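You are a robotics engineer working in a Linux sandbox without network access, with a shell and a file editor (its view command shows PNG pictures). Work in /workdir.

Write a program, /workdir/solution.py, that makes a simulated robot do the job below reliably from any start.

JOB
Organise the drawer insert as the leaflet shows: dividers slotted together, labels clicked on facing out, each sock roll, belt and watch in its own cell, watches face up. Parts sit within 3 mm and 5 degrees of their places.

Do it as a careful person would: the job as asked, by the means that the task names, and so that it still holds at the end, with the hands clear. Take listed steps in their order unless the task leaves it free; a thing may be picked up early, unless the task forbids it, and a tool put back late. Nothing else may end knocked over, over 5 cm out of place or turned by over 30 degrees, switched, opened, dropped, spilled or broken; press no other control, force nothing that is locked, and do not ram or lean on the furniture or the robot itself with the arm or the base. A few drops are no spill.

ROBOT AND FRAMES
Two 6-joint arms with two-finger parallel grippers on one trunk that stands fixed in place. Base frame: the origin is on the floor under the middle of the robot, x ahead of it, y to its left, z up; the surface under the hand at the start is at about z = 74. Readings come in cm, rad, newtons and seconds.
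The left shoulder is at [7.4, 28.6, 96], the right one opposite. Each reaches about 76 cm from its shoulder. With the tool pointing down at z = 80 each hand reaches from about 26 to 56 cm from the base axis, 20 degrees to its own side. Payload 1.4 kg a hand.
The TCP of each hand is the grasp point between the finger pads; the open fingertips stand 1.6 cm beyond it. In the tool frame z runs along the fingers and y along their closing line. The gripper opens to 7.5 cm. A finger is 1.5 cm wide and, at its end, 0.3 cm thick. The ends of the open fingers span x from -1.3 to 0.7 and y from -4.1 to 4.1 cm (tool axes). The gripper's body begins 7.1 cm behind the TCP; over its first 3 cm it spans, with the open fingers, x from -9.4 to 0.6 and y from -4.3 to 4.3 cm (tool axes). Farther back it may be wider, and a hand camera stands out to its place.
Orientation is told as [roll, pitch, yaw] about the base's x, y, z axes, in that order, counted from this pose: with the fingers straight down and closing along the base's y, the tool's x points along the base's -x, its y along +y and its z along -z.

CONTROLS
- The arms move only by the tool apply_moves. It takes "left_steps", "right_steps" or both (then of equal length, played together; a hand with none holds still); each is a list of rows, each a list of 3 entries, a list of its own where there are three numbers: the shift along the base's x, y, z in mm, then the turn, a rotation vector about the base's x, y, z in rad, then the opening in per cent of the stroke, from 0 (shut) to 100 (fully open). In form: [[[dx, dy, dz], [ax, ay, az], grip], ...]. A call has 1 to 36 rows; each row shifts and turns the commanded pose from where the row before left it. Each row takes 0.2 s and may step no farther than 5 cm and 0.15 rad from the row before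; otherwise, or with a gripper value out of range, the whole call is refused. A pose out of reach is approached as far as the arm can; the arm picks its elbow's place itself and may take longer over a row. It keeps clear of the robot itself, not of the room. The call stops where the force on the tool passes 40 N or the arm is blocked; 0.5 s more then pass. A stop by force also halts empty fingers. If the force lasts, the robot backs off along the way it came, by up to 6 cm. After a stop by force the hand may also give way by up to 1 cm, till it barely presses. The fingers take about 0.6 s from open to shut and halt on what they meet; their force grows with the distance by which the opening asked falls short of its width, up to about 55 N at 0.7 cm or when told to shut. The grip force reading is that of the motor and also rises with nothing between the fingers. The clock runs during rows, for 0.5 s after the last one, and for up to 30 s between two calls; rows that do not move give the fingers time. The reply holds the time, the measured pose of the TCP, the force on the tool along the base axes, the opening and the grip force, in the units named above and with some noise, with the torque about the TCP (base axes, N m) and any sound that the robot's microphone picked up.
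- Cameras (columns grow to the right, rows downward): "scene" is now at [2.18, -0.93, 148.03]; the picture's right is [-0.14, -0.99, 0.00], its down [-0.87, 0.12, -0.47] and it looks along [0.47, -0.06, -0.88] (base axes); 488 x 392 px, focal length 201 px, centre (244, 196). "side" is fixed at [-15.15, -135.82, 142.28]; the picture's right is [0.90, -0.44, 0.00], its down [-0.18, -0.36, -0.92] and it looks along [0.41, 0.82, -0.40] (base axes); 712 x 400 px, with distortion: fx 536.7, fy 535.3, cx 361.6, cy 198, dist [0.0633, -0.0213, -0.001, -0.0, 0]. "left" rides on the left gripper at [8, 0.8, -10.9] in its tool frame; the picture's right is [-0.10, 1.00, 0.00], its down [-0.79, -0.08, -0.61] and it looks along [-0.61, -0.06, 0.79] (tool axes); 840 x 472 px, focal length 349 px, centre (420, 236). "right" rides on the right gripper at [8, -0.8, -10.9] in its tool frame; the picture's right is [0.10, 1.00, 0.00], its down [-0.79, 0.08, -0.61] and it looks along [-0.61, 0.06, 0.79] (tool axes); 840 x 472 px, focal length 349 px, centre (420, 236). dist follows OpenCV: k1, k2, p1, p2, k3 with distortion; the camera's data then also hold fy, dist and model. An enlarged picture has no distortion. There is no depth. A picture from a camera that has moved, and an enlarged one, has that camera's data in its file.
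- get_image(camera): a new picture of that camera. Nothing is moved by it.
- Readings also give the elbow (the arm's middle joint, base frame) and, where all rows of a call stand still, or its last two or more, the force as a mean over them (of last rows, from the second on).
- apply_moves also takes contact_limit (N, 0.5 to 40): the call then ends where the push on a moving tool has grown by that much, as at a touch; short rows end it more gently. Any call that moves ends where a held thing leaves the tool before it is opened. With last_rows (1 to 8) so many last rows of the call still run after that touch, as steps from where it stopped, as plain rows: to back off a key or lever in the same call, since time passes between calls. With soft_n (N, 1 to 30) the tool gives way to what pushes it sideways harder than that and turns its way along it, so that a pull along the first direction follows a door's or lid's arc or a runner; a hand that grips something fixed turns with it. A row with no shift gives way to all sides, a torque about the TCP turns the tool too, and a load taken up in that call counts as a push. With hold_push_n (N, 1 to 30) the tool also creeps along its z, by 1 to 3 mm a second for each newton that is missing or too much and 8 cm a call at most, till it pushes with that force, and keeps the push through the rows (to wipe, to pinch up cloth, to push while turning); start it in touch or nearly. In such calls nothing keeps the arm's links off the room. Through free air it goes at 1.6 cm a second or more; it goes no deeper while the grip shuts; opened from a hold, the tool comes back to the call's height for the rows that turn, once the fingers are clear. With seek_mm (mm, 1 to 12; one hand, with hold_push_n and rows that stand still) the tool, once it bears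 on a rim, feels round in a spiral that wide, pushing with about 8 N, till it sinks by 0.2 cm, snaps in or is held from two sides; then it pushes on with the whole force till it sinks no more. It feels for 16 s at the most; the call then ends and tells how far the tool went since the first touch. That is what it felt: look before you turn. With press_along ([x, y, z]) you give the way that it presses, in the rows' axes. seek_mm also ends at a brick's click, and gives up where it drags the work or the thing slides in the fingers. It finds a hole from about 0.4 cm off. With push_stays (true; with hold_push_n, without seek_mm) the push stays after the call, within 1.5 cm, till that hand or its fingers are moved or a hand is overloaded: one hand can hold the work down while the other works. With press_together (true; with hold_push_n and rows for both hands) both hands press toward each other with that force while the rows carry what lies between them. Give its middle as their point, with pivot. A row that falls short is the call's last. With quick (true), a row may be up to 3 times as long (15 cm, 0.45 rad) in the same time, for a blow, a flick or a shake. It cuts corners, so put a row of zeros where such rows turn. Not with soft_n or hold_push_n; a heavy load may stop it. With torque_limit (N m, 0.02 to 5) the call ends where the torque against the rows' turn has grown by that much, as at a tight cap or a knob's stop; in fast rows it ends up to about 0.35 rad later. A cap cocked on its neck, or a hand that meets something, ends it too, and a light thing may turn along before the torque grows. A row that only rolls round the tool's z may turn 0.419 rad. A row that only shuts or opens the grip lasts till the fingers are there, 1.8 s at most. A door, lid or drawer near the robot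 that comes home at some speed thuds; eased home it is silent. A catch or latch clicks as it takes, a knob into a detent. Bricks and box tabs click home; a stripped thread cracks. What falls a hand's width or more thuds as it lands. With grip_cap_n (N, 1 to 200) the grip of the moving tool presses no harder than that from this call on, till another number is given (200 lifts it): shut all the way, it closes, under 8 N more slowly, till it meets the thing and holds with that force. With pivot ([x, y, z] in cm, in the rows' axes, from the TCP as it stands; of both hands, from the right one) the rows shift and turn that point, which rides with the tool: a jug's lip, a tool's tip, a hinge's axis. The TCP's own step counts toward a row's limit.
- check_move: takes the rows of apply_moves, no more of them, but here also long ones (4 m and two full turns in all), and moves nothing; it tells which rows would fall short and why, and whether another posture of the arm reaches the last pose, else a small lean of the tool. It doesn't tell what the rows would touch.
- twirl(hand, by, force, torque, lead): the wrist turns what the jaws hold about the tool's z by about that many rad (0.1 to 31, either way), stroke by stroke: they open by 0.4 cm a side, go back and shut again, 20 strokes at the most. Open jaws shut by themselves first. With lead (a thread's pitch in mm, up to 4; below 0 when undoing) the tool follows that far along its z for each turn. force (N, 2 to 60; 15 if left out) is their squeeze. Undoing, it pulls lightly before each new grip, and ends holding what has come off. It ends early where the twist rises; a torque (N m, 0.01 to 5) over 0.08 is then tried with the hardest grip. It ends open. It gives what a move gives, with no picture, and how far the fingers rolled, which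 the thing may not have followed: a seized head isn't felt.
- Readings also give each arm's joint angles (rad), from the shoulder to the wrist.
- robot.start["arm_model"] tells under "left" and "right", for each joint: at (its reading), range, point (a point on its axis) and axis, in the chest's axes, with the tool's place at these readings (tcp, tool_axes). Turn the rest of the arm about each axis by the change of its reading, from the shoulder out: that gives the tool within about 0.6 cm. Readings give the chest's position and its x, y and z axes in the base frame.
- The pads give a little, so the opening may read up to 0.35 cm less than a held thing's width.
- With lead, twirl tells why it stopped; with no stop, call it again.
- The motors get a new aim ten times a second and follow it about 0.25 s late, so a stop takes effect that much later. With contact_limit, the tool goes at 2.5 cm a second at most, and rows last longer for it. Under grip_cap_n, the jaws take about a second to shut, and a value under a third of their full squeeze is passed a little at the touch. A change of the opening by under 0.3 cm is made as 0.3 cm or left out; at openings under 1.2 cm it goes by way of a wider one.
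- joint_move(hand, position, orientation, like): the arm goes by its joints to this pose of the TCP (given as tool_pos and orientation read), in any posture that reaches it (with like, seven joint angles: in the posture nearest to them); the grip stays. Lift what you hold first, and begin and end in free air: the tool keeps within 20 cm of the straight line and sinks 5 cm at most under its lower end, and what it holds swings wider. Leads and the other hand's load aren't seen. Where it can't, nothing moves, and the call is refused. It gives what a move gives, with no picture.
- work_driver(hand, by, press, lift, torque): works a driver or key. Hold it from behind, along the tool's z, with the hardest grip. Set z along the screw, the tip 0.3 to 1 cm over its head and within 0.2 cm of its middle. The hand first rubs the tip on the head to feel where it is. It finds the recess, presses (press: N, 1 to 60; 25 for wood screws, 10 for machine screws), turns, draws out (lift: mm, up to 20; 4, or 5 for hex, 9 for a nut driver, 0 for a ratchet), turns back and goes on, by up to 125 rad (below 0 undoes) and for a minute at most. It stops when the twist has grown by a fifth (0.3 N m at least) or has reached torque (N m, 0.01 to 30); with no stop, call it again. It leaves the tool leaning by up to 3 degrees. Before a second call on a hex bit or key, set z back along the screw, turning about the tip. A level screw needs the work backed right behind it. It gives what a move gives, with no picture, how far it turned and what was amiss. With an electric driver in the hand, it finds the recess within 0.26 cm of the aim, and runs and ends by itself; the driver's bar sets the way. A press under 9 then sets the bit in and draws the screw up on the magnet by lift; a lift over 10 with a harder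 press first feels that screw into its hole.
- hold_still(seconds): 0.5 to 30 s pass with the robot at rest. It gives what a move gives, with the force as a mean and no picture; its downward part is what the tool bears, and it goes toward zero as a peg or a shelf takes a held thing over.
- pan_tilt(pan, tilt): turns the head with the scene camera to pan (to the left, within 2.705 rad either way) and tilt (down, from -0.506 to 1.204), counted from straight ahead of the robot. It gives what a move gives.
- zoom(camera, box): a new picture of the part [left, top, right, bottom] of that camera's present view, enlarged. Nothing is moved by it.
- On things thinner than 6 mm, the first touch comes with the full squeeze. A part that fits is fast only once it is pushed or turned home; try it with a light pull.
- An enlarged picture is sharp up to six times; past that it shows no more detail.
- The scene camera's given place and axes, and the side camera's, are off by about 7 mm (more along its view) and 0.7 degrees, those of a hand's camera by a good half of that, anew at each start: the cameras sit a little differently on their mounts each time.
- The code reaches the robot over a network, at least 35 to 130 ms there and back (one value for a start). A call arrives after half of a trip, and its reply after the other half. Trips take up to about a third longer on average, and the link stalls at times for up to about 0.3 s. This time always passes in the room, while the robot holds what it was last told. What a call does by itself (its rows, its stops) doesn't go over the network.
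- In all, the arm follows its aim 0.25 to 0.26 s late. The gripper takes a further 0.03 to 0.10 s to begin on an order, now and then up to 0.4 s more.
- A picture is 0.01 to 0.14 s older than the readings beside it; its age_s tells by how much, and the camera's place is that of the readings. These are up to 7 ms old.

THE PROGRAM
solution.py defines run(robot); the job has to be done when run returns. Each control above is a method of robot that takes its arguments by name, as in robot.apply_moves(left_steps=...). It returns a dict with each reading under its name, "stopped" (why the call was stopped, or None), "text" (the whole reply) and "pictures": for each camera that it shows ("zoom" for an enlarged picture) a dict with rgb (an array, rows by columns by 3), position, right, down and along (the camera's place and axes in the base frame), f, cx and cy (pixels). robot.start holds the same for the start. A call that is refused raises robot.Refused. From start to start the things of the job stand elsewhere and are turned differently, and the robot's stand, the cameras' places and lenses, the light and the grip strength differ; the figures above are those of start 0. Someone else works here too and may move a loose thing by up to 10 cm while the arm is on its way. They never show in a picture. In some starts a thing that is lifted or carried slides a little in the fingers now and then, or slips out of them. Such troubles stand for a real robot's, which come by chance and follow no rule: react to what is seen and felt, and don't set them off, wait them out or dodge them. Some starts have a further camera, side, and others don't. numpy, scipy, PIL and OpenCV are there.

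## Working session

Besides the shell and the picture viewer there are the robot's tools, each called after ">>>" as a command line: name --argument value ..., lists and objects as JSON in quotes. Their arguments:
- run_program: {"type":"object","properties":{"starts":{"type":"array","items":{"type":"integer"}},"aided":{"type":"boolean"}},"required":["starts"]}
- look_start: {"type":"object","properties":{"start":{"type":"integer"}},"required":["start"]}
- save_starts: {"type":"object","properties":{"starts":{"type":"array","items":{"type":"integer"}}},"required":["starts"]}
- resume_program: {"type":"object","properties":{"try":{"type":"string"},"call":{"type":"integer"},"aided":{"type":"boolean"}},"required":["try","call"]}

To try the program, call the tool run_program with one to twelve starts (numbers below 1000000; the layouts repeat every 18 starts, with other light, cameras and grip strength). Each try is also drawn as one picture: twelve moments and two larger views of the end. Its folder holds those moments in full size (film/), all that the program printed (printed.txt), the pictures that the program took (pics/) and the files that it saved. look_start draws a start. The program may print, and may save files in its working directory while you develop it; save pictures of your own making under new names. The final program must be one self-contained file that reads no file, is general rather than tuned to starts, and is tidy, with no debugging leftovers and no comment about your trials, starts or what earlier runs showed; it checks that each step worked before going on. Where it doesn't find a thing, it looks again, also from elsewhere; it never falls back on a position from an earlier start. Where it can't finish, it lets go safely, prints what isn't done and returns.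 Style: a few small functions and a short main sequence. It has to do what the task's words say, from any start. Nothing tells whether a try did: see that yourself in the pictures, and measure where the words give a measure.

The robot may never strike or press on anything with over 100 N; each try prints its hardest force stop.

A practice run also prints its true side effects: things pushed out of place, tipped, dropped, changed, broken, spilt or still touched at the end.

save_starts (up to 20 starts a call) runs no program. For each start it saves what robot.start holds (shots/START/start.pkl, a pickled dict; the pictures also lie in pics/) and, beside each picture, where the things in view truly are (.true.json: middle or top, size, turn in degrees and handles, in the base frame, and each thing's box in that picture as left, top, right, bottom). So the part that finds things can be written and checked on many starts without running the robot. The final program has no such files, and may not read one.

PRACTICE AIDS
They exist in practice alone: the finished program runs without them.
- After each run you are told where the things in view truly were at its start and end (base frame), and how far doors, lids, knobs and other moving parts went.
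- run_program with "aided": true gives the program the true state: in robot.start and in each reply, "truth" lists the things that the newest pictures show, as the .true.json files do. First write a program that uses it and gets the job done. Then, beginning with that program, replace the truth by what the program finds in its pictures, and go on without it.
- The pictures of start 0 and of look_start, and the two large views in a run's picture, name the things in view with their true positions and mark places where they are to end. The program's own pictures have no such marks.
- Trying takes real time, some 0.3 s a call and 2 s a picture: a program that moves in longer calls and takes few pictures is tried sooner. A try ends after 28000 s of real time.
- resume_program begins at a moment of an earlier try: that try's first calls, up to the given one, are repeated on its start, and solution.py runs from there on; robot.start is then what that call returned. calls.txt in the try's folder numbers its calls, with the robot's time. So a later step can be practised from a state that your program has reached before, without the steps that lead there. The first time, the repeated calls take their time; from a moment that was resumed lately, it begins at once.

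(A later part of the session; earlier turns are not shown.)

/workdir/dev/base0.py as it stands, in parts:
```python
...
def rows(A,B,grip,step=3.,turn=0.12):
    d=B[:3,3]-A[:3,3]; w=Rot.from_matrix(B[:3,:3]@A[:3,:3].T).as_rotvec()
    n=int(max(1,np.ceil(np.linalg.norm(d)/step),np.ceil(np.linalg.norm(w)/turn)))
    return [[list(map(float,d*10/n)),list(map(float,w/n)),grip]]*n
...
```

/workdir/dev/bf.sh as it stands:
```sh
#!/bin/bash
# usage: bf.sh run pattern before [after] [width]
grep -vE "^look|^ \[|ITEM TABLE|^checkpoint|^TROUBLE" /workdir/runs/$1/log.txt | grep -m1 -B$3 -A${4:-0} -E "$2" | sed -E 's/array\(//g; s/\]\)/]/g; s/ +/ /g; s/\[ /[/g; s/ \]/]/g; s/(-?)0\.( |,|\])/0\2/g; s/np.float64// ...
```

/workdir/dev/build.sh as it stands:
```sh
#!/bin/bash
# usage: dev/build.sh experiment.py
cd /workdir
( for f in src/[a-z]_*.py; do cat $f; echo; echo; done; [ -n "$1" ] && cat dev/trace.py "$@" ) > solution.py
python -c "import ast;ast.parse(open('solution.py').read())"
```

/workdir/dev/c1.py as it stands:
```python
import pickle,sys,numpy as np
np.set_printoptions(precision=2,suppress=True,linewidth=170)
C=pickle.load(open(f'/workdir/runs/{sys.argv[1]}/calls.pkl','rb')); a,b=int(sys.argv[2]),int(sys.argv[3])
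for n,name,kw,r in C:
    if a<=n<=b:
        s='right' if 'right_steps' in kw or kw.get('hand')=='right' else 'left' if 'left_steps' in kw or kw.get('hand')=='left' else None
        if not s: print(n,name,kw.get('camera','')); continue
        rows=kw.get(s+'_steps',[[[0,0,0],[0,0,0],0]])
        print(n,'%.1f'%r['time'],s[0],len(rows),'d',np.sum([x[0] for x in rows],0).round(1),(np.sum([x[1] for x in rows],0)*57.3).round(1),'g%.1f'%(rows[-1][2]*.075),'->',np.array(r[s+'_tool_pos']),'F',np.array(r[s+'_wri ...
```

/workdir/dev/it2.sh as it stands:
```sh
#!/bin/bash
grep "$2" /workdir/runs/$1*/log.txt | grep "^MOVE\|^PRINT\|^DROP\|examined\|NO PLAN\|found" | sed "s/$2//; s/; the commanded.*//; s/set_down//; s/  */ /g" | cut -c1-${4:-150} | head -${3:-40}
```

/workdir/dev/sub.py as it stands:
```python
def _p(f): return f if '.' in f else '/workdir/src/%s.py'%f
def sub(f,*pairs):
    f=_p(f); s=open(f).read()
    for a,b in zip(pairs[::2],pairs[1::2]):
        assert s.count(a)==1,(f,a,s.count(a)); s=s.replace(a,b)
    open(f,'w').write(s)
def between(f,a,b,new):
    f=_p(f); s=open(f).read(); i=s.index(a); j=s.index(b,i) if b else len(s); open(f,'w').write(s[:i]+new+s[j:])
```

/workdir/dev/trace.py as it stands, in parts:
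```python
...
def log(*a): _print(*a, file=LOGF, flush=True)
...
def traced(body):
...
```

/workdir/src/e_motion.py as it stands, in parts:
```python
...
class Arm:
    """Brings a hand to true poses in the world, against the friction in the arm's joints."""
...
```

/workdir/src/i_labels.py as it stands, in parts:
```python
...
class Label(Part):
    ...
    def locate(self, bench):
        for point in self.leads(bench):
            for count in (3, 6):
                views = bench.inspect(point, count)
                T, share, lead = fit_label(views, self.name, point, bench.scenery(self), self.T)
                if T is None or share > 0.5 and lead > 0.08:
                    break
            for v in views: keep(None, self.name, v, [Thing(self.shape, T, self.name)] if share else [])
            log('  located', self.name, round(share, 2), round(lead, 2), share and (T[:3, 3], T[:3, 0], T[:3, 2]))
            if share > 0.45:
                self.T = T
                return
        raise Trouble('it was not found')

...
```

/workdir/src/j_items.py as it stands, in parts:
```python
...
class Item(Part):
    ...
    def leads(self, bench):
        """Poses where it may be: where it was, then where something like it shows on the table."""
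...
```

View /workdir/dev/t.png

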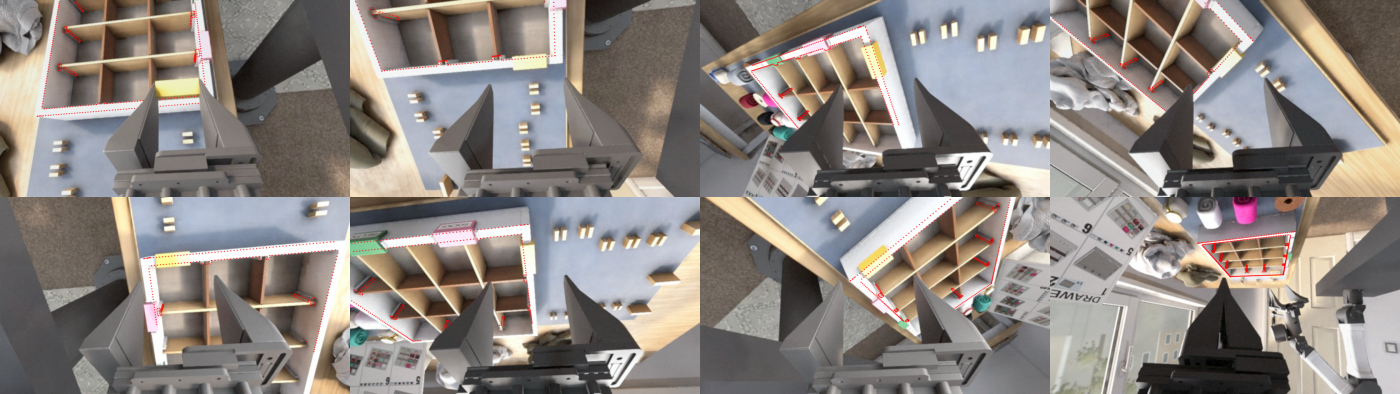

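```bash
cd /workdir; python - <<'E'
exec(open('dev/sub.py').read())
sub('i_labels', """        for point in self.leads(bench):
            for count in (3, 6):""", """        for rank, point in enumerate(self.leads(bench)):
            for count in (3, 6):""", "                if T is None or share > 0.5 and lead > 0.08:", "                if T is None and rank or share > 0.5 and lead > 0.08:")
E
sed -n '1,/^def fit(/p' src/c_vision.py; sed -n '/^def anneal/,$p' src/c_vision.py; sed -n '75,$p' src/d_arm.py
```

```text
# ---------------------------------------------------------------- fitting models to pictures

class View:
    """A picture and the pose of its camera (x right, y down, z along the view)."""

    def __init__(self, picture, T):
        self.T, self.f = T, picture['f']
        self.centre = np.array([picture['cx'], picture['cy']]) - 0.5
        self.image = cv2.GaussianBlur(picture['rgb'].astype(np.float32), (0, 0), 0.7)
        self.size = np.array(self.image.shape[1::-1])
        self.burnt = (self.image[..., :2].min(-1) > 232).astype(np.float32)
        self.cover = []

    def pixel(self, points):
        q = (points - self.T[:3, 3]) @ self.T[:3, :3]
        return self.centre + self.f * q[..., :2] / np.maximum(q[..., 2:], 0.01)

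    def ray(self, uv):
        return np.insert((uv - self.centre) / self.f, 2, 1, axis=-1) @ self.T[:3, :3].T

    def on_level(self, uv, z):
        ray = self.ray(uv)
        return self.T[:3, 3] + ray * (z - self.T[2, 3]) / ray[..., 2:]

    def shows(self, uv, margin=3):
        return ((uv > margin) & (uv < self.size - 1 - margin)).all(-1)


def camera_pose(picture):
    axes = np.column_stack([picture['right'], picture['down'], picture['along']])
    return frame(Rotation.from_matrix(axes).as_matrix(), picture['position'])


def sample(image, uv):
    """The image's values at an array of pixel positions."""
    flat = uv.reshape(-1, 2).astype(np.float32)
    grid = np.resize(flat, (len(flat) // 1024 + 1, 1024, 2))
    out = cv2.remap(image, grid, None, cv2.INTER_LINEAR, borderMode=cv2.BORDER_REPLICATE)
    return out.reshape(grid.size // 2, -1)[:len(flat)].reshape(uv.shape[:-1] + image.shape[2:])


def cast(view, things, uv, cover=True):
    """For each pixel the depth, the expected log colour and the index of the thing it shows."""
    depth, colour, index = np.full(len(uv), np.inf), np.zeros((len(uv), 3)), np.full(len(uv), -1)
    rays = view.ray(uv)
    for i, thing in enumerate(things + view.cover * cover):
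        eye = apply(inv(thing.T), view.T[:3, 3]).astype(np.float32)
        local = (rays @ thing.T[:3, :3]).T.astype(np.float32)
        for faces, (corners, paint) in zip(thing.shape.faces, thing.shape.solids):
            outline = view.pixel(apply(thing.T, corners))
            low, high = outline.min(0), outline.max(0)
            if (high < 0).any() or (low > view.size).any():
                continue
            k = np.flatnonzero((uv[:, 0] >= low[0]) & (uv[:, 0] <= high[0])
                               & (uv[:, 1] >= low[1]) & (uv[:, 1] <= high[1]))
            slope = faces[:, :3] @ local[:, k] + 1e-12
            t = -(faces[:, :3] @ eye + faces[:, 3])[:, None] / slope
            entry = np.where(slope < 0, t, -np.inf)
            near = entry.max(0)
            hit = (near > 0) & (near < np.where(slope > 0, t, np.inf).min(0)) & (near < depth[k])
            up = faces[entry[:, hit].argmax(0), :3] @ thing.T[2, :3]
            k = k[hit]
            depth[k], index[k] = near[hit], i
            colour[k] = np.outer(0.58 + 0.42 * np.maximum(up, -0.3), paint)
    return depth, np.log(colour + 12), index


def expected_edges(view, movers, others, most=900):
    """Visible edge points of the movers, with their normals in the picture and their contrasts."""
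    points = np.vstack([apply(t.T, t.shape.points) for t in movers])
    dirs = np.vstack([t.shape.dirs @ t.T[:3, :3].T for t in movers])
    sharp = np.concatenate([t.shape.sharp for t in movers])
    keep = np.flatnonzero(view.shows(view.pixel(points)))
    keep = RNG.permutation(keep)[:4 * most]
    depth = (points[keep] - view.T[:3, 3]) @ view.T[:3, 2]
    keep = keep[cast(view, movers + others, view.pixel(points[keep]))[0] > depth - 0.04]
    points, uv = points[keep], view.pixel(points[keep])
    along = view.pixel(points + 0.01 * dirs[keep]) - uv
    normal = along[:, ::-1] * [1, -1] / (norm(along)[:, None] + 1e-9)
    _, colour, index = cast(view, movers + others, np.vstack([uv + 1.2 * normal, uv - 1.2 * normal]))
    contrast, (near, far) = colour[:len(uv)] - colour[len(uv):], index.reshape(2, -1)
    real = (sharp[keep] | (near != far)) & (near >= 0) & (far >= 0)
    keep = np.flatnonzero(real & (norm(contrast) > 0.3))[:most]
    return points[keep], normal[keep], contrast[keep] / norm(contrast[keep])[:, None]


def measure_edges(view, points, normal, contrast, reach):
    """Where the picture has such an edge within reach pixels of each point, and how clearly."""
    uv, steps = view.pixel(points), np.arange(-reach - 1.5, reach + 1.6, 0.5)
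    line = uv[:, None] + steps[:, None] * normal[:, None]
    side = normal[:, None, ::-1] * [1, -1]
    profile = sum(sample(view.image, line + s * side) for s in (-1.3, 0, 1.3)) / 3
    level = cv2.blur(profile, (9, 1)) if len(uv) else profile
    slope = ((profile[:, 2:] - profile[:, :-2]) / (level.mean(1, keepdims=True) + 12)
             * contrast[:, None]).sum(2)
    peak = (slope[:, 1:-1] >= slope[:, :-2]) & (slope[:, 1:-1] > slope[:, 2:])
    score = peak * np.sqrt(slope[:, 1:-1].clip(0, 0.5)) * np.exp(-(steps[2:-2] / reach) ** 2)
    i, k = np.arange(len(uv)), score.argmax(1) + 1
    a, b, c = slope[i, k - 1], slope[i, k], slope[i, k + 1]
    offset = steps[k + 1] + 0.25 * np.clip((a - c) / np.minimum(a - 2 * b + c, -1e-6), -1, 1)
    return uv + offset[:, None] * normal, np.clip((b - 0.025) / 0.07, 0, 1) * (score.max(1) > 0)


def pixel_rates(view, points, normal, centre):
    """How fast each point moves along its normal in the picture as its thing is nudged."""
    q = (points - view.T[:3, 3]) @ view.T[:3, :3]
    g = np.c_[normal, -(normal * q[:, :2]).sum(1) / q[:, 2]] * view.f / q[:, 2:]
    g = g @ view.T[:3, :3].T
    return np.c_[g, np.cross(points - centre, g)]


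def fit(views, movers, others, doubt, centre=None):
def anneal(score, size, count=500, rounds=8):
    """The vector, of about unit spread, with the best score; score rates many at once."""
    X = RNG.normal(size=(4 * count, size))
    for k in range(rounds):
        best = X[np.argsort(0.0015 * (X ** 2).sum(1) - score(X))[:count // 20]]
        a, b, c = best[RNG.integers(len(best), size=(3, count))]
        X = np.vstack([best, a + 0.5 * (b - c) + RNG.normal(size=a.shape) * 0.3 * 0.65 ** k])
    return best[0]


def match(views, movers, others, doubt, centre):
    """Moves things as one body, from far off, till their edges lie near those in the pictures."""
    for flank, part in ((9, 1.0), (4, 0.3)):
        seen = [(view, np.log(cv2.GaussianBlur(view.image, (0, 0), flank / 2) + 12),
                 *expected_edges(view, movers, others, 300 // len(views))) for view in views]
        seen = [entry for entry in seen if len(entry[2]) >= 20]
        if not seen:
            return

        def score(X):
            x, steps = X @ doubt.T * part, []
            R = Rotation.from_rotvec(x[:, 3:]).as_matrix().transpose(0, 2, 1)
            for view, image, points, normal, contrast in seen:
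                uv = view.pixel((points - centre) @ R + centre + x[:, None, :3])
                step = sample(image, uv + flank / 2 * normal) - sample(image, uv - flank / 2 * normal)
                steps.append(np.einsum('ijk,jk->ij', step, contrast))
            return np.tanh(np.hstack(steps) / 0.4).mean(1)

        x = doubt @ anneal(score, 6) * part
        for thing in movers:
            thing.T = nudge(thing.T, x, centre)


def search(view, movers, others, doubt, centre, enough=0.75, tries=4):
    """Like fit, for things that may be far from where they are thought to be."""
    start, results = [t.T for t in movers], []
    while len(results) < tries and not any(r[0] > enough for r in results):
        for thing, T in zip(movers, start):
            thing.T = T
        match([view], movers, others, doubt, centre)
        results.append((*fit([view], movers, others, doubt, centre), [t.T for t in movers]))
    share, info, poses = max(results, key=lambda r: r[0])
    for thing, T in zip(movers, poses):
        thing.T = T
    return share, info



    def offset(self, q, play, p):
        """The true angles less those read, which are trimmed to place the hand well in a usual posture."""
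        T, points, axes = chain(q)
        trim = 0.85 * (USUAL_HAND - chain(USUAL + p[:6])[0])[:3, 3] + p[30:33]
        turns = np.linalg.solve(np.c_[np.cross(axes, T[:3, 3] - points), axes].T, np.r_[trim, 0, 0, 0])
        turns /= max(1, abs(turns).max() / 0.13 / np.exp(p[33]))
        return p[:6] + p[18:24] * weight_torques(T, points, axes) + p[24:30] * play + turns

    def hand(self, q, play, x=None):
        p = self.SIGMA * (self.x if x is None else x)
        return nudge(self.foot, p[6:12]) @ chain(q + self.offset(q, play, p))[0] @ shift(*p[12:15])

    def angles(self, T, play=0.0, rounds=4):
        p = self.SIGMA * self.x
        q = true = angles_for(inv(nudge(self.foot, p[6:12])) @ T @ shift(*-p[12:15]))
        for _ in range(0 if np.isnan(true).any() else rounds):
            q = true - self.offset(q, play, p)
        return q

    def camera(self, q, play, x=None):
        x = self.x if x is None else x
        turn = nudge(np.eye(4), np.r_[0, 0, 0, (self.SIGMA * x)[15:18]])
        return self.hand(q, play, x) @ turn @ self.mount

    def rates(self, q, play):
        T = self.camera(q, play)
        return np.array([gap(T, self.camera(q, play, self.x + d)) for d in np.eye(34) / 50]).T * 50

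    def doubt(self, rates):
        return np.linalg.cholesky(rates @ self.cov @ rates.T + 4 * self.NOISE @ self.NOISE.T)

    def learn(self, q, play, rates, camera, info):
        info = np.linalg.solve(np.eye(6) + info @ self.NOISE @ self.NOISE.T, info)
        self.sightings = [s for s in self.sightings if abs(s[0] - q).max() > 0.03][-80:]
        self.sightings.append((q, play, rates, camera, info))
        self.solve()

    def solve(self):
        """Fits the sightings, giving most weight to those near the last one."""
        for stage in range(3):
            total, pull = np.eye(34), -self.x
            for q, play, rates, camera, info in self.sightings:
                miss = gap(self.camera(q, play), camera)
                weight = info / (1 + (miss @ info @ miss / 25 if stage else 0))
                weight /= 1 + (norm(q - self.sightings[-1][0]) / 0.6) ** 2
                total, pull = total + rates.T @ weight @ rates, pull + rates.T @ weight @ miss
            self.cov = np.linalg.inv(total)
            self.x = self.x + self.cov @ pull

    def renew(self):
        """Fits all sightings afresh, about what has been learnt so far."""
        self.sightings = [(q, play, self.rates(q, play), *rest) for q, play, _, *rest in self.sightings]
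        self.solve()


def read_pose(reading, side):
    """The pose of a hand in the robot's base frame, as its motors tell it."""
    R = Rotation.from_euler('xyz', reading[side + '_orientation']).as_matrix()
    return frame(R @ DOWN, reading[side + '_tool_pos'])


FEET = {'left': shift(6, 30, 96), 'right': shift(6, -30, 96)}


def find_mount(pictures, mount, width):
    """Where a hand's camera truly sits on it, from the outline of the fingers in its pictures."""
    pads = View(pictures[0], mount).pixel(box((-1.5, -0.5), (-width / 2, width / 2), (-3, -1)))
    dark = [(sample(p['rgb'], pads).mean() + 20) ** -3 for p in pictures]     # glare on them hides it
    view = View(dict(pictures[0], rgb=np.average([p['rgb'] for p in pictures], 0, dark)), mount)
    *parts, body = hand_parts(np.eye(4), width)
    parts, view.cover = [Thing(BACKDROP)] + parts, [body]
    share, _ = search(view, parts, [], spread(0.5, 0.2), np.zeros(3), 0.9, 8)
    return inv(parts[0].T) @ view.T, share
```

```bash
cd /workdir; cat > dev/x16.py <<'E'
_send, DR = Arm.send, []
class Cut:
    def __init__(s, arm, robot, part): s.arm, s.robot, s.part = arm, robot, part
    def apply_moves(s, **kw):
        key = s.arm.side + '_steps'; rows = kw[key]; k = int(len(rows) * DR[0].uniform(0.4, 0.95))
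        still = lambda g: [[0, 0, 0], [0, 0, 0], g]; wide = min(100, (s.arm.width + 0.6) / 0.075)
        r = dict(s.robot.apply_moves(**{key: rows[:min(k, 30)] + [still(wide)] * 4 + [still(0)] * 2}))
        log('DROP', s.robot.n, s.part.name, 'width', r[s.arm.side + '_width'])
        r['stopped'] = 'for practice: the held thing left the tool'
        return r
def send(self, aims, **options):
    part, robot = self.held, self.robot
    if not DR: DR.append(np.random.default_rng(int(robot.start['pictures']['scene']['rgb'].sum())))
    if isinstance(part, (Item, Label)):
        if not hasattr(part, 'fuse'): part.fuse = DR[0].choice([0, 1, 9999], p=[0.15, 0.25, 0.6])
        part.fuse -= 1
        if part.fuse == -1: self.robot = Cut(self, robot, part)
    try: return _send(self, aims, **options)
    finally: self.robot = robot
Arm.send = send
LIMIT = 6000
run = traced(run)
E
dev/build.sh dev/x16.py
```

```text
(no output)
```

>>> run_program --starts '[124,125,126,127,128,129,130,131]'

```text
start 124: the program ran to its end; ended at 3050 s after 1307 calls; force stops 0; side effects: none; picture: runs/038_start124/film.png
truly, at the start (base frame, cm): drawer insert middle [40.5, 11.0, 78.0], turned -90.0 degrees; long divider middle [42.5, 31.5, 76.8], turned 0.0 degrees; long divider middle [42.5, 35.3, 76.8], turned 0.0 degrees; short divider middle [42.5, 39.1, 76.8], turned 0.0 degrees; short divider middle [42.5, 42.9, 76.8], turned 0.0 degrees; short divider middle [42.5, 46.7, 76.8], turned 0.0 degrees; sock roll middle [46.9, -11.0, 77.2], turned -96.0 degrees; sock roll middle [29.5, -19.8, 77.2], turned -90.0 degrees; sock roll middle [46.9, -28.6, 77.2], turned -84.0 degrees; sock roll middle [38.2, -11.0, 77.2], turned -96.0 degrees;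 sock roll middle [49.9, -37.7, 76.4], turned 79.0 degrees; sock roll middle [38.2, -28.6, 77.2], turned -84.0 degrees; coiled belt middle [55.6, -28.6, 76.3], turned -90.0 degrees; coiled belt middle [29.5, -11.0, 76.3], turned 20.0 degrees; coiled belt middle [38.2, -19.8, 76.3], turned 130.0 degrees; padded watch middle [57.2, -20.3, 77.0], turned 7.0 degrees
truly, at the end (base frame, cm): drawer insert middle [40.4, 11.1, 78.0], turned -90.0 degrees; long divider middle [44.4, 11.1, 77.6], turned -90.0 degrees; long divider middle [36.4, 11.1, 77.6], turned -90.0 degrees; short divider middle [40.4, 3.6, 77.6], turned 0.0 degrees; short divider middle [40.4, 11.1, 77.6], turned 0.0 degrees; short divider middle [40.4, 18.6, 77.6], turned 0.0 degrees; sock roll middle [48.4, 22.5, 78.0], turned -90.0 degrees; sock roll middle [40.3, 22.4, 78.0], turned -90.0 degrees; sock roll middle [32.4, 22.1, 78.0], turned 89.0 degrees; sock roll middle [48.4, 14.9, 78.0], turned -88.0 degrees; sock roll middle [40.4, 14.6, 78.0], turned 90.0 degrees; sock roll middle [32.2, 14.8, 78.0], turned -89.0 degrees; coiled belt middle [48.5, 7.1, 77.1], turned 30.0 degrees; coiled belt middle [40.4, 7.5, 77.1], turned 148.0 degrees; coiled belt middle [32.6, 7.3, 77.1], turned -104.0 degrees; padded watch middle [48.4, -0.2, 77.8], turned -89.0 degrees
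The drawer insert is organised.

start 125: the program ran to its end; ended at 2993 s after 1334 calls; force stops 0; side effects: none; picture: runs/038_start125/film.png
truly, at the start (base frame, cm): drawer insert middle [45.5, -4.0, 78.0], turned -90.0 degrees; long divider middle [47.5, 16.5, 76.8], turned 0.0 degrees; long divider middle [47.5, 20.3, 76.8], turned 0.0 degrees; short divider middle [47.5, 24.1, 76.8], turned 0.0 degrees; short divider middle [47.5, 27.9, 76.8], turned 0.0 degrees; short divider middle [47.5, 31.7, 76.8], turned 0.0 degrees; sock roll middle [51.1, -24.6, 77.2], turned 173.0 degrees; sock roll middle [32.4, -37.2, 77.2], turned 23.0 degrees; sock roll middle [51.9, -43.6, 77.2], turned -84.0 degrees; sock roll middle [43.2, -26.0, 77.2], turned -96.0 degrees; sock roll middle [62.2, -30.0, 77.2], turned -38.0 degrees; sock roll middle [43.2, -43.6, 77.2], turned -84.0 degrees; coiled belt middle [61.8, -53.8, 75.5], turned -55.0 degrees; coiled belt middle [34.5, -26.0, 76.3], turned 20.0 degrees; coiled belt middle [43.2, -34.8, 76.3], turned 130.0 degrees; padded watch middle [62.8, -22.1, 77.0], turned 2.0 degrees
truly, at the end (base frame, cm): drawer insert middle [45.5, -4.0, 78.0], turned -90.0 degrees; long divider middle [49.5, -4.0, 77.6], turned -90.0 degrees; long divider middle [41.5, -4.0, 77.6], turned -90.0 degrees; short divider middle [45.5, -11.5, 77.6], turned 0.0 degrees; short divider middle [45.5, -4.0, 77.6], turned 0.0 degrees; short divider middle [45.5, 3.5, 77.6], turned 0.0 degrees; sock roll middle [53.7, 7.2, 78.0], turned 89.0 degrees; sock roll middle [45.6, 7.2, 78.0], turned 89.0 degrees; sock roll middle [37.4, 7.1, 78.0], turned 90.0 degrees; sock roll middle [53.6, -0.3, 78.0], turned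 -89.0 degrees; sock roll middle [45.4, -0.3, 78.0], turned -90.0 degrees; sock roll middle [37.7, -0.3, 78.0], turned 90.0 degrees; coiled belt middle [53.7, -8.1, 77.1], turned 35.0 degrees; coiled belt middle [45.3, -7.7, 77.1], turned 128.0 degrees; coiled belt middle [37.5, -7.9, 77.1], turned -50.0 degrees; padded watch middle [53.2, -15.2, 77.8], turned 89.0 degrees
The drawer insert is organised.

start 126: the program ran to its end; ended at 2989 s after 1366 calls; force stops 0; side effects: none; picture: runs/038_start126/film.png
truly, at the start (base frame, cm): drawer insert middle [35.5, -4.0, 78.0], turned -90.0 degrees; long divider middle [37.5, 16.5, 76.8], turned 0.0 degrees; long divider middle [37.5, 20.3, 76.8], turned 0.0 degrees; short divider middle [37.5, 24.1, 76.8], turned 0.0 degrees; short divider middle [37.5, 27.9, 76.8], turned 0.0 degrees; short divider middle [37.5, 31.7, 76.8], turned 0.0 degrees; sock roll middle [41.9, -26.0, 77.2], turned -96.0 degrees; sock roll middle [24.5, -34.8, 77.2], turned -90.0 degrees; sock roll middle [41.9, -43.6, 77.2], turned -84.0 degrees; sock roll middle [33.2, -26.0, 77.2], turned -96.0 degrees; sock roll middle [50.6, -30.6, 77.2], turned 127.0 degrees; sock roll middle [33.8, -45.8, 77.2], turned -98.0 degrees; coiled belt middle [50.6, -43.6, 76.3], turned -90.0 degrees; coiled belt middle [24.5, -26.0, 76.3], turned 20.0 degrees; coiled belt middle [33.2, -34.8, 76.3], turned 130.0 degrees; padded watch middle [53.0, -53.6, 76.2], turned 159.0 degrees
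truly, at the end (base frame, cm): drawer insert middle [35.5, -4.0, 78.0], turned -90.0 degrees; long divider middle [39.5, -4.0, 77.6], turned -90.0 degrees; long divider middle [31.5, -4.0, 77.6], turned -90.0 degrees; short divider middle [35.5, -11.5, 77.6], turned 0.0 degrees; short divider middle [35.5, -4.0, 77.6], turned 0.0 degrees; short divider middle [35.5, 3.5, 77.6], turned 0.0 degrees; sock roll middle [43.6, 7.2, 78.0], turned -90.0 degrees; sock roll middle [35.5, 7.3, 78.0], turned -90.0 degrees; sock roll middle [27.4, 7.2, 78.0], turned 90.0 degrees; sock roll middle [43.6, -0.2, 78.0], turned -90.0 degrees; sock roll middle [35.5, -0.2, 78.0], turned -91.0 degrees; sock roll middle [27.6, -0.2, 78.0], turned 90.0 degrees; coiled belt middle [43.5, -7.6, 77.1], turned 123.0 degrees; coiled belt middle [35.5, -7.6, 77.1], turned 139.0 degrees; coiled belt middle [27.4, -7.7, 77.1], turned -170.0 degrees; padded watch middle [43.6, -15.3, 77.8], turned -91.0 degrees
The drawer insert is organised.

start 127: the program ran to its end; ended at 3482 s after 1583 calls; force stops 1, the hardest at 40 N; side effects: none; picture: runs/038_start127/film.png
truly, at the start (base frame, cm): drawer insert middle [45.9, -4.0, 78.0], turned -91.0 degrees; long divider middle [48.2, 16.4, 76.8], turned -1.0 degrees; long divider middle [48.2, 20.2, 76.8], turned -1.0 degrees; short divider middle [48.3, 24.0, 76.8], turned -1.0 degrees; short divider middle [48.4, 27.8, 76.8], turned -1.0 degrees; short divider middle [48.4, 31.6, 76.8], turned -1.0 degrees; sock roll middle [51.9, -26.1, 77.2], turned -97.0 degrees; sock roll middle [34.4, -34.7, 77.2], turned -91.0 degrees; sock roll middle [51.7, -43.7, 77.2], turned -85.0 degrees; sock roll middle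 [43.2, -26.0, 77.2], turned -97.0 degrees; sock roll middle [60.5, -35.1, 77.2], turned -91.0 degrees; sock roll middle [43.0, -43.6, 77.2], turned -85.0 degrees; coiled belt middle [60.6, -48.8, 76.2], turned 144.0 degrees; coiled belt middle [34.5, -25.9, 76.3], turned 19.0 degrees; coiled belt middle [43.1, -34.8, 76.3], turned 129.0 degrees; padded watch middle [62.1, -25.4, 77.0], turned 55.0 degrees
truly, at the end (base frame, cm): drawer insert middle [45.9, -4.0, 78.0], turned -91.0 degrees; long divider middle [49.9, -4.1, 77.6], turned -91.0 degrees; long divider middle [41.9, -4.0, 77.6], turned -91.0 degrees; short divider middle [45.8, -11.5, 77.6], turned -1.0 degrees; short divider middle [45.9, -4.1, 77.6], turned -1.0 degrees; short divider middle [46.0, 3.4, 77.6], turned -1.0 degrees; sock roll middle [53.9, 7.1, 78.0], turned -91.0 degrees; sock roll middle [46.0, 7.5, 78.0], turned -90.0 degrees; sock roll middle [38.0, 7.4, 78.0], turned 90.0 degrees; sock roll middle [53.9, -0.3, 78.0], turned 89.0 degrees; sock roll middle [45.9, -0.3, 78.0], turned -91.0 degrees; sock roll middle [38.0, -0.1, 78.0], turned 90.0 degrees; coiled belt middle [53.8, -7.9, 77.1], turned -142.0 degrees; coiled belt middle [45.7, -7.6, 77.1], turned 146.0 degrees; coiled belt middle [37.8, -7.7, 77.1], turned -3.0 degrees; padded watch middle [53.7, -15.3, 77.8], turned 91.0 degrees
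The drawer insert is organised.

start 128: the program ran to its end; ended at 2746 s after 1242 calls; force stops 0; side effects: none; picture: runs/038_start128/film.png
truly, at the start (base frame, cm): drawer insert middle [40.5, 1.0, 78.0], turned -90.0 degrees; long divider middle [42.5, 21.5, 76.8], turned 0.0 degrees; long divider middle [42.5, 25.3, 76.8], turned 0.0 degrees; short divider middle [42.5, 29.1, 76.8], turned 0.0 degrees; short divider middle [42.5, 32.9, 76.8], turned 0.0 degrees; short divider middle [42.5, 36.7, 76.8], turned 0.0 degrees; sock roll middle [46.9, -21.0, 77.2], turned -96.0 degrees; sock roll middle [26.2, -30.8, 77.2], turned 58.0 degrees; sock roll middle [46.9, -38.6, 77.2], turned -84.0 degrees; sock roll middle [38.2, -21.0, 77.2], turned -96.0 degrees; sock roll middle [56.5, -28.2, 77.2], turned 8.0 degrees; sock roll middle [38.2, -38.6, 77.2], turned -84.0 degrees; coiled belt middle [55.6, -38.6, 76.3], turned -90.0 degrees; coiled belt middle [29.5, -21.0, 76.3], turned 20.0 degrees; coiled belt middle [39.8, -31.1, 76.3], turned 2.0 degrees; padded watch middle [55.6, -21.0, 77.0], turned -90.0 degrees
truly, at the end (base frame, cm): drawer insert middle [40.5, 1.0, 78.0], turned -90.0 degrees; long divider middle [44.5, 1.1, 77.6], turned -90.0 degrees; long divider middle [36.5, 1.1, 77.6], turned -90.0 degrees; short divider middle [40.5, -6.5, 77.6], turned 0.0 degrees; short divider middle [40.5, 1.0, 77.6], turned 0.0 degrees; short divider middle [40.5, 8.5, 77.6], turned 0.0 degrees; sock roll middle [48.4, 12.3, 78.0], turned -90.0 degrees; sock roll middle [40.4, 12.2, 78.0], turned -90.0 degrees; sock roll middle [32.3, 12.3, 78.0], turned -88.0 degrees; sock roll middle [48.4, 4.9, 78.0], turned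 -89.0 degrees; sock roll middle [40.5, 4.8, 78.0], turned 89.0 degrees; sock roll middle [32.5, 4.8, 78.0], turned 91.0 degrees; coiled belt middle [48.3, -2.6, 77.1], turned 131.0 degrees; coiled belt middle [40.3, -2.7, 77.1], turned 125.0 degrees; coiled belt middle [32.8, -2.6, 77.1], turned 47.0 degrees; padded watch middle [48.4, -10.3, 77.8], turned 91.0 degrees
The drawer insert is organised.

start 129: the program ran to its end; ended at 5825 s after 2141 calls; force stops 0; side effects: none; picture: runs/038_start129/film.png
truly, at the start (base frame, cm): drawer insert middle [40.5, 6.0, 78.0], turned -90.0 degrees; long divider middle [42.5, 26.5, 76.8], turned 0.0 degrees; long divider middle [42.5, 30.3, 76.8], turned 0.0 degrees; short divider middle [42.5, 34.1, 76.8], turned 0.0 degrees; short divider middle [42.5, 37.9, 76.8], turned 0.0 degrees; short divider middle [42.5, 41.7, 76.8], turned 0.0 degrees; sock roll middle [46.9, -16.0, 77.2], turned -96.0 degrees; sock roll middle [29.5, -24.8, 77.2], turned -90.0 degrees; sock roll middle [46.9, -33.6, 77.2], turned -84.0 degrees; sock roll middle [38.2, -16.0, 77.2], turned -96.0 degrees; sock roll middle [57.2, -15.0, 77.2], turned 93.0 degrees; sock roll middle [35.3, -32.9, 77.2], turned -136.0 degrees; coiled belt middle [57.2, -30.1, 76.3], turned 128.0 degrees; coiled belt middle [29.5, -16.0, 76.3], turned 20.0 degrees; coiled belt middle [36.9, -24.4, 76.3], turned -96.0 degrees; padded watch middle [55.0, -43.7, 76.2], turned -172.0 degrees
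truly, at the end (base frame, cm): drawer insert middle [40.5, 6.0, 78.0], turned -90.0 degrees; long divider middle [44.5, 6.1, 77.6], turned -90.0 degrees; long divider middle [36.5, 6.1, 77.6], turned -90.0 degrees; short divider middle [40.5, -1.5, 77.6], turned 0.0 degrees; short divider middle [40.5, 6.0, 77.6], turned 0.0 degrees; short divider middle [40.5, 13.5, 77.6], turned 0.0 degrees; sock roll middle [48.4, 17.3, 78.0], turned -90.0 degrees; sock roll middle [40.5, 17.2, 78.0], turned -90.0 degrees; sock roll middle [32.4, 17.3, 78.0], turned 90.0 degrees; sock roll middle [48.6, 9.8, 78.0], turned 90.0 degrees; sock roll middle [40.5, 9.7, 78.0], turned 90.0 degrees; sock roll middle [32.4, 10.0, 78.0], turned -90.0 degrees; coiled belt middle [48.5, 2.4, 77.1], turned 83.0 degrees; coiled belt middle [40.4, 2.4, 77.1], turned 116.0 degrees; coiled belt middle [32.3, 2.2, 77.1], turned -38.0 degrees; padded watch middle [48.5, -5.1, 77.8], turned -90.0 degrees
Not done: yellow label, red watch

start 130: the program ran to its end; ended at 3016 s after 1335 calls; force stops 0; side effects: none; picture: runs/038_start130/film.png
truly, at the start (base frame, cm): drawer insert middle [40.5, 6.0, 78.0], turned -90.0 degrees; long divider middle [42.5, 26.5, 76.8], turned 0.0 degrees; long divider middle [42.5, 30.3, 76.8], turned 0.0 degrees; short divider middle [42.5, 34.1, 76.8], turned 0.0 degrees; short divider middle [42.5, 37.9, 76.8], turned 0.0 degrees; short divider middle [42.5, 41.7, 76.8], turned 0.0 degrees; sock roll middle [46.9, -16.0, 77.2], turned -96.0 degrees; sock roll middle [29.5, -24.8, 77.2], turned -90.0 degrees; sock roll middle [46.9, -33.6, 77.2], turned -84.0 degrees; sock roll middle [39.9, -16.1, 77.2], turned 2.0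 degrees; sock roll middle [55.1, -27.4, 77.2], turned -70.0 degrees; sock roll middle [38.0, -35.1, 77.2], turned -96.0 degrees; coiled belt middle [51.4, -43.6, 75.5], turned -136.0 degrees; coiled belt middle [29.5, -16.0, 76.3], turned 20.0 degrees; coiled belt middle [38.2, -24.8, 76.3], turned 130.0 degrees; padded watch middle [56.0, -18.5, 77.0], turned -48.0 degrees
truly, at the end (base frame, cm): drawer insert middle [40.5, 6.0, 78.0], turned -90.0 degrees; long divider middle [44.5, 6.0, 77.6], turned -90.0 degrees; long divider middle [36.5, 6.0, 77.6], turned -90.0 degrees; short divider middle [40.5, -1.4, 77.6], turned 0.0 degrees; short divider middle [40.5, 6.0, 77.6], turned 0.0 degrees; short divider middle [40.5, 13.5, 77.6], turned 0.0 degrees; sock roll middle [48.6, 17.3, 78.0], turned -90.0 degrees; sock roll middle [40.6, 17.3, 78.0], turned -91.0 degrees; sock roll middle [32.3, 17.2, 78.0], turned 90.0 degrees; sock roll middle [48.5, 9.8, 78.0], turned -91.0 degrees; sock roll middle [40.7, 9.7, 78.0], turned 90.0 degrees; sock roll middle [32.5, 9.8, 78.0], turned 90.0 degrees; coiled belt middle [48.4, 2.2, 77.1], turned -80.0 degrees; coiled belt middle [40.4, 2.4, 77.1], turned 95.0 degrees; coiled belt middle [32.7, 2.5, 77.1], turned 115.0 degrees; padded watch middle [48.4, -5.2, 77.8], turned -90.0 degrees
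The drawer insert is organised.

start 131: the program ran to its end; ended at 3218 s after 1449 calls; force stops 0; side effects: none; picture: runs/038_start131/film.png
truly, at the start (base frame, cm): drawer insert middle [45.5, 11.0, 78.0], turned -90.0 degrees; long divider middle [47.5, 31.5, 76.8], turned 0.0 degrees; long divider middle [47.5, 35.3, 76.8], turned 0.0 degrees; short divider middle [47.5, 39.1, 76.8], turned 0.0 degrees; short divider middle [47.5, 42.9, 76.8], turned 0.0 degrees; short divider middle [47.5, 46.7, 76.8], turned 0.0 degrees; sock roll middle [51.9, -11.0, 77.2], turned -96.0 degrees; sock roll middle [31.5, -20.2, 77.2], turned -99.0 degrees; sock roll middle [51.9, -28.6, 77.2], turned -84.0 degrees; sock roll middle [43.2, -11.0, 77.2], turned -96.0 degrees; sock roll middle [52.9, -37.8, 76.4], turned 26.0 degrees; sock roll middle [43.2, -28.6, 77.2], turned -84.0 degrees; coiled belt middle [59.4, -22.9, 76.3], turned 72.0 degrees; coiled belt middle [33.0, -11.8, 76.3], turned 79.0 degrees; coiled belt middle [43.2, -19.8, 76.3], turned 130.0 degrees; padded watch middle [63.1, -9.2, 77.0], turned 120.0 degrees
truly, at the end (base frame, cm): drawer insert middle [45.5, 11.0, 78.0], turned -90.0 degrees; long divider middle [49.5, 11.1, 77.6], turned -90.0 degrees; long divider middle [41.5, 11.1, 77.6], turned -90.0 degrees; short divider middle [45.5, 3.5, 77.6], turned 0.0 degrees; short divider middle [45.4, 11.0, 77.6], turned 0.0 degrees; short divider middle [45.5, 18.6, 77.6], turned 0.0 degrees; sock roll middle [53.5, 22.3, 78.0], turned -88.0 degrees; sock roll middle [45.6, 22.4, 78.0], turned -90.0 degrees; sock roll middle [37.6, 22.3, 78.0], turned -91.0 degrees; sock roll middle [53.4, 14.9, 78.0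], turned -91.0 degrees; sock roll middle [45.5, 14.9, 78.0], turned 90.0 degrees; sock roll middle [37.4, 14.7, 78.0], turned 90.0 degrees; coiled belt middle [53.3, 7.2, 77.1], turned -178.0 degrees; coiled belt middle [45.4, 7.1, 77.1], turned -87.0 degrees; coiled belt middle [37.3, 7.4, 77.1], turned -95.0 degrees; padded watch middle [53.6, -0.1, 77.8], turned 90.0 degrees
The drawer insert is organised.
```

```bash
cd /workdir; for d in runs/038_*; do echo "== $d drops $(grep -c ^DROP $d/log.txt) moves $(grep -c ^MOVE $d/log.txt)"; grep -E "^(PRINT|NO PLAN|TIME)" $d/log.txt | grep -v "organised\|for practice" | sed -E 's/^PRINT //; s/ +/ /g; s/; the commanded.*//' | cut -c1-150; done; dev/bf.sh 038_start127 "PRINT.*force" 8 3; dev/bf.sh 038_start129 "DROP.*yellow" 3 16
```

```text
== runs/038_start124 drops 6 moves 32
== runs/038_start125 drops 6 moves 34
== runs/038_start126 drops 8 moves 37
1318 red watch: the right arm stopped: stopped in row 11 (right hand): the held thing left the tool
== runs/038_start127 drops 5 moves 40
514 yellow label: the left arm stopped: stopped in row 1 (left hand): the force on the tool passed its limit at 40 N (the readings are from after the 
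718 black sock: the hand has caught on something
1102 brown belt: it is not where it was
1300 gold watch: the right arm stopped: stopped in row 6 (right hand): the held thing left the tool
== runs/038_start128 drops 6 moves 35
1086 gold watch: it is not where it was
== runs/038_start129 drops 6 moves 34
NO PLAN yellow label [[ -0.95 -0.32 -0.01 -9.28]
NO PLAN yellow label [[ -0.95 -0.32 -0. -9.27]
671 black sock: it is not where it was
1072 brown belt: the left arm stopped: row 8 (row 8: the arm would meet the robot's body; short by 0.4 cm and 0.0 rad)
1399 red watch: the hand has caught on something; trying again
1471 red watch: it was not found
1522 red watch: it was not found
1570 red watch: it was not found
1627 red watch: it was not found
1693 red watch: it was not found
1750 red watch: it was not found
1799 red watch: it was not found
1847 red watch: it was not found
1897 red watch: it was not found
1910 red watch: the left arm stopped: row 1 (row 1: joint 4 at its end (1 is at the shoulder); short by 0.5 cm and 0.052 rad)
1955 red watch: it was not found
2003 red watch: it was not found
2045 red watch: it was not found
2092 red watch: it was not found
2139 red watch: it was not found
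2141 Not done: yellow label, red watch
== runs/038_start130 drops 6 moves 36
545 white sock: the hand has caught on something
1281 red watch: it is not where it was
== runs/038_start131 drops 7 moves 38
861 teal sock: the right arm stopped: stopped in row 7 (right hand): the held thing left the tool
1148 brown belt: the right arm stopped: stopped in row 7 (right hand): the held thing left the tool
 measure yellow label (1.12, [-0.05, -0.04, -0.01], [-0.6, 0.6, -0.7])
 straddle [0.08 0.07 0.21] [-0.26 -0.6 0.02]
 insert 0.83 [0 -0.01 -0.06]
 fit_label 2.04
 located yellow label 0.96 0.47 ([-8.21, 15.5 , 6.02], [0 , 1. , -0.01], [0.01, 0.01, 1.])
MOVE yellow label 507 left 1.68 from [-8.21 15.5 6.02] [yaw -0 lean 22] to [-12.5 -11.25 6.] [yaw -90 lean 22] click_label t 979.1
 confirm 0.93 [-0.08 0.04 0.11] [-0.53 1.07 -0.76]
# 514 apply_moves ['stopped in row 1 (left hand): the force on the tool passed its limit at 40 N (the readings are from after the stop); the commanded pose is n
PRINT 514 yellow label: the left arm stopped: stopped in row 1 (left hand): the force on the tool passed its limit at 40 N (the readings are from after the stop
 insert 0.82 [-0.01 0 -0.04]
 fit_label 2.03
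 located yellow label 0.96 0.37 ([-8.17, 15.51, 6.], [0.01, 1. , 0], [0.01, 0 , 1.])
 confirm 0.97 [0.01 0.07 0.11] [-0.03 0.25 -0.21]
 picked 421 width 1.62 of 1.68 force 59.1 [-0.01 0.06 -0.09]
# 423 apply_moves ['thud']
DROP 423 yellow label width 0.0
PRINT 423 yellow label: the left arm stopped: for practice: the held thing left the tool
 insert 0.84 [-0.01 0.04 0.08]
 located yellow label 0.0 0.0 0.0
 leads yellow label [(11, [-6., -12.])]
 fit_label 1.63
 located yellow label 0.73 0.3 ([-5.94, -12.27, 1.31], [-0.96, -0.29, -0.01], [0.01, 0 , -1.])
DRAG yellow label 462 [-2.94 1.] ('left', '[yaw -125 lean 22]')
 insert 0.88 [0.03 -0.01 -0.02]
 fit_label 1.69
 located yellow label 0.81 0.81 ([-8.37, -11.44, 1.29], [-0.95, -0.3 , -0.01], [0.01, 0 , -1.])
DRAG yellow label 491 [-0.88 0.18] ('left', '[yaw 22 lean 0]')
 insert 0.69 [0 0.03 0.05]
 fit_label 1.8
 located yellow label 0.81 0.51 ([-9.07, -11.38, 1.35], [-0.95, -0.32, 0], [0, 0, -1.])
DRAG yellow label 518 [0.28 0.1] ('left', '[yaw 36 lean 0]')
 insert 0.71 [0 0.01 -0.04]
```

```bash
cd /workdir; python dev/c1.py 038_start127 510 516 | cut -c1-200; dev/bf.sh 038_start127 "PRINT 718" 5 4 140; dev/bf.sh 038_start130 "PRINT 545" 5 4 140;  dev/bf.sh 038_start129 "PRINT 1399" 16 22 140
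```

```text
510 get_image left
511 992.3 l 7 d [ -3.3   3.  -44.7] [-0.1  3.  -1.2] g2.7 -> [37.53 11.06 84.55] F [-2. -1.  1.] w 2.66 0.0  
512 993.9 l 5 d [ -0.5  -0.1 -14.1] [-0.   0.1 -0.1] g2.7 -> [37.52 11.05 83.06] F [ 0. -1.  2.] w 2.66 0.0  
513 995.3 l 4 d [ -1.1  -2.1 -11. ] [ 0.7 -0.5  0.3] g2.7 -> [37.38 10.92 81.97] F [1. 1. 2.] w 2.66 0.0  
514 996.2 l 1 d [0. 0. 0.] [0. 0. 0.] g0.0 -> [37.44 10.83 82.02] F [ 0. -1.  0.] w 1.63 57.9 stopped in row 1 (left hand): the force on the tool passed its limit at 40 N (the readings are from after 
515 997.7 l 3 d [0. 0. 0.] [0. 0. 0.] g5.3 -> [37.44 10.83 82.03] F [ 1. -0.  1.] w 5.31 0.1  
516 1000.5 l 11 d [ 3.9  2.8 69.6] [-0.8 -0.9  0.1] g5.3 -> [37.55 11.21 88.07] F [-1.  0. -3.] w 5.31 0.0  
 item grey sock [0.99 0.96] at [-0.13 11.54 0.83] [-0.13 0.29 0.03] [1. 1. 1.]
 examined 703 grey sock [1.04 0.96] [-0.07 11.51 3.23] up 1.00
 judged grey sock 0.27 1.3 True
MOVE black sock 703 right 4.9 from [6.13 -39.79 0.01] [yaw -84 lean 9] to [-8. 11.25 0.95] [yaw 90 lean 10] set_down t 1357.8
 item black sock [1.11 0.97] at [6.38 -39.7 0.04] [0.25 0.09 0.04] [-2. 0 0]
PRINT 718 black sock: the hand has caught on something
 insert 0.82 [0 0.01 -0.1]
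 item black sock [0.03 0.18] at [7.39 -39.4 -0.03] [1. 0.3 -0.03] [0 0 -14.]
 examined 728 black sock [0.98 0.86] [9.74 -39.51 2.44] up 1.00
 item black sock [0.97 0.87] at [9.75 -39.47 0.07] [0.01 0.04 0.07] [1. 1. 0]
 item blue watch [0.42 0.43] at [-15.15 -41.13 -0.04] [-0.15 0.02 -0.04] [1. 0 1.]
 item red watch [0.58 0.51] at [6.41 -30.86 -0.05] [0.16 -0.01 -0.05] [1. -3. -1.]
 judged white sock 33.35 6.9 False
MOVE white sock 532 left 5.6 from [6.18 -22.04 0.03] [yaw -6 lean 44] to [7.99 11.25 1.4] [yaw -0 lean 46] set_down t 1000.9
 item white sock [0.65 0.65] at [6.27 -22. 0] [0.09 0.03 -0.03] [0 -1. 0]
PRINT 545 white sock: the hand has caught on something
 insert 0.91 [0.01 0 0]
 item white sock [0.92 0.75] at [8.61 -24.33 0.17] [2.34 -2.32 0.17] [-2. -2. -1.]
 examined 558 white sock [0.97 0.75] [8.58 -24.23 2.57] up 1.00
 item white sock [0.99 0.8] at [8.7 -24.08 0.06] [0.12 0.15 0.06] [0 -1. 1.]
MOVE blue watch 1343 right 4.45 from [-13.74 -39.76 0] [yaw -65 lean 0] to [0 -11.25 0.95] [yaw 90 lean 0] set_down t 3316.6
 item blue watch [0.79 0.73] at [-13.71 -39.75 0.01] [0.03 0.01 0.01] [0 0 1.]
 picked 1350 width 4.36 of 4.45 force 17.1 [-0.11 0.04 -0.1]
 insert 0.82 [0 0.02 -0.02]
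 measure blue watch (0.59, [-0.07, 0 , 0.07], [-0.2, 0 , 0])
 set down [-0.03 -0.1 0.01] [-0.09 0.13 -0.11]
 room 0.64
 insert 0.82 [-0.01 0.02 -0.02]
 item blue watch [0.7 0.71] at [0.12 -11.34 0.81] [0.12 -0.09 0.01] [0 -1. 0]
 examined 1380 blue watch [0.75 0.71] [0.07 -11.34 3.04] up 1.00
 judged blue watch 0.11 0.0 True
MOVE red watch 1380 right 4.45 from [6.41 -30.75 0.03] [yaw 92 lean 1] to [-8. -11.25 0.95] [yaw 90 lean 0] set_down t 3374.9
 item red watch [0.92 0.76] at [6.48 -31.02 0.05] [0.07 -0.27 0.01] [-1. -1. -1.]
 picked 1390 width 4.36 of 4.45 force 17.3 [0 -0.03 0.03]
 insert 0.79 [-0.01 0.02 -0.04]
 measure red watch (0.61, [-0.03, 0.1 , -0.11], [-0.7, 0 , 0])
PRINT 1399 red watch: the hand has caught on something; trying again
 insert 0.75 [-0.01 0.02 -0.05]
 measure red watch (0.57, [0.03, -0.04, 0.08], [-0.8, 0 , 0])
 set down [0.07 0.01 0] [0.09 -0.15 -0.16]
 room 0.67
 insert 0.79 [-0.01 0.02 -0.02]
 item red watch [0.15 0.08] at [-7.7 -11.3 0.8] [0.3 -0.05 0] [0 0 0]
 examined 1429 red watch [0.2 0.08] [-7.72 -11.31 3.03] up 1.00
 insert 0.77 [-0.01 0.01 -0.08]
 lead red watch [-8.25 -11.5] 1.3 0.19
 lead red watch [29.25 -15.25] -0.9 0.24
 lead red watch [25.5 -9.] -1.4 -0.05
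 lead red watch [0.5 33.5] -3.8 -0.58
 lead red watch [-8. -11.25] 1.2 0.18
 item red watch [0.15 0.06] at [-7.72 -11.3 0.8] [-0.07 0 0] [0 0 -1.]
 examined 1465 red watch [0.2 0.06] [-7.73 -11.3 3.03] up 1.00
 item red watch [0.15 0.06] at [-7.71 -11.3 0.81] [-0.01 0.05 0.01] [0 0 -1.]
 examined 1471 red watch [0.2 0.06] [-7.72 -11.31 3.04] up 1.00
PRINT 1471 red watch: it was not found
 insert 0.8 [-0.01 0.02 0.02]
 item red watch [0.22 0.11] at [-7.68 -11.31 0.8] [0.32 -0.06 0] [0 -1. -1.]
 examined 1478 red watch [0.27 0.11] [-7.71 -11.31 3.02] up 1.00
 insert 0.77 [0 0.01 -0.04]
```

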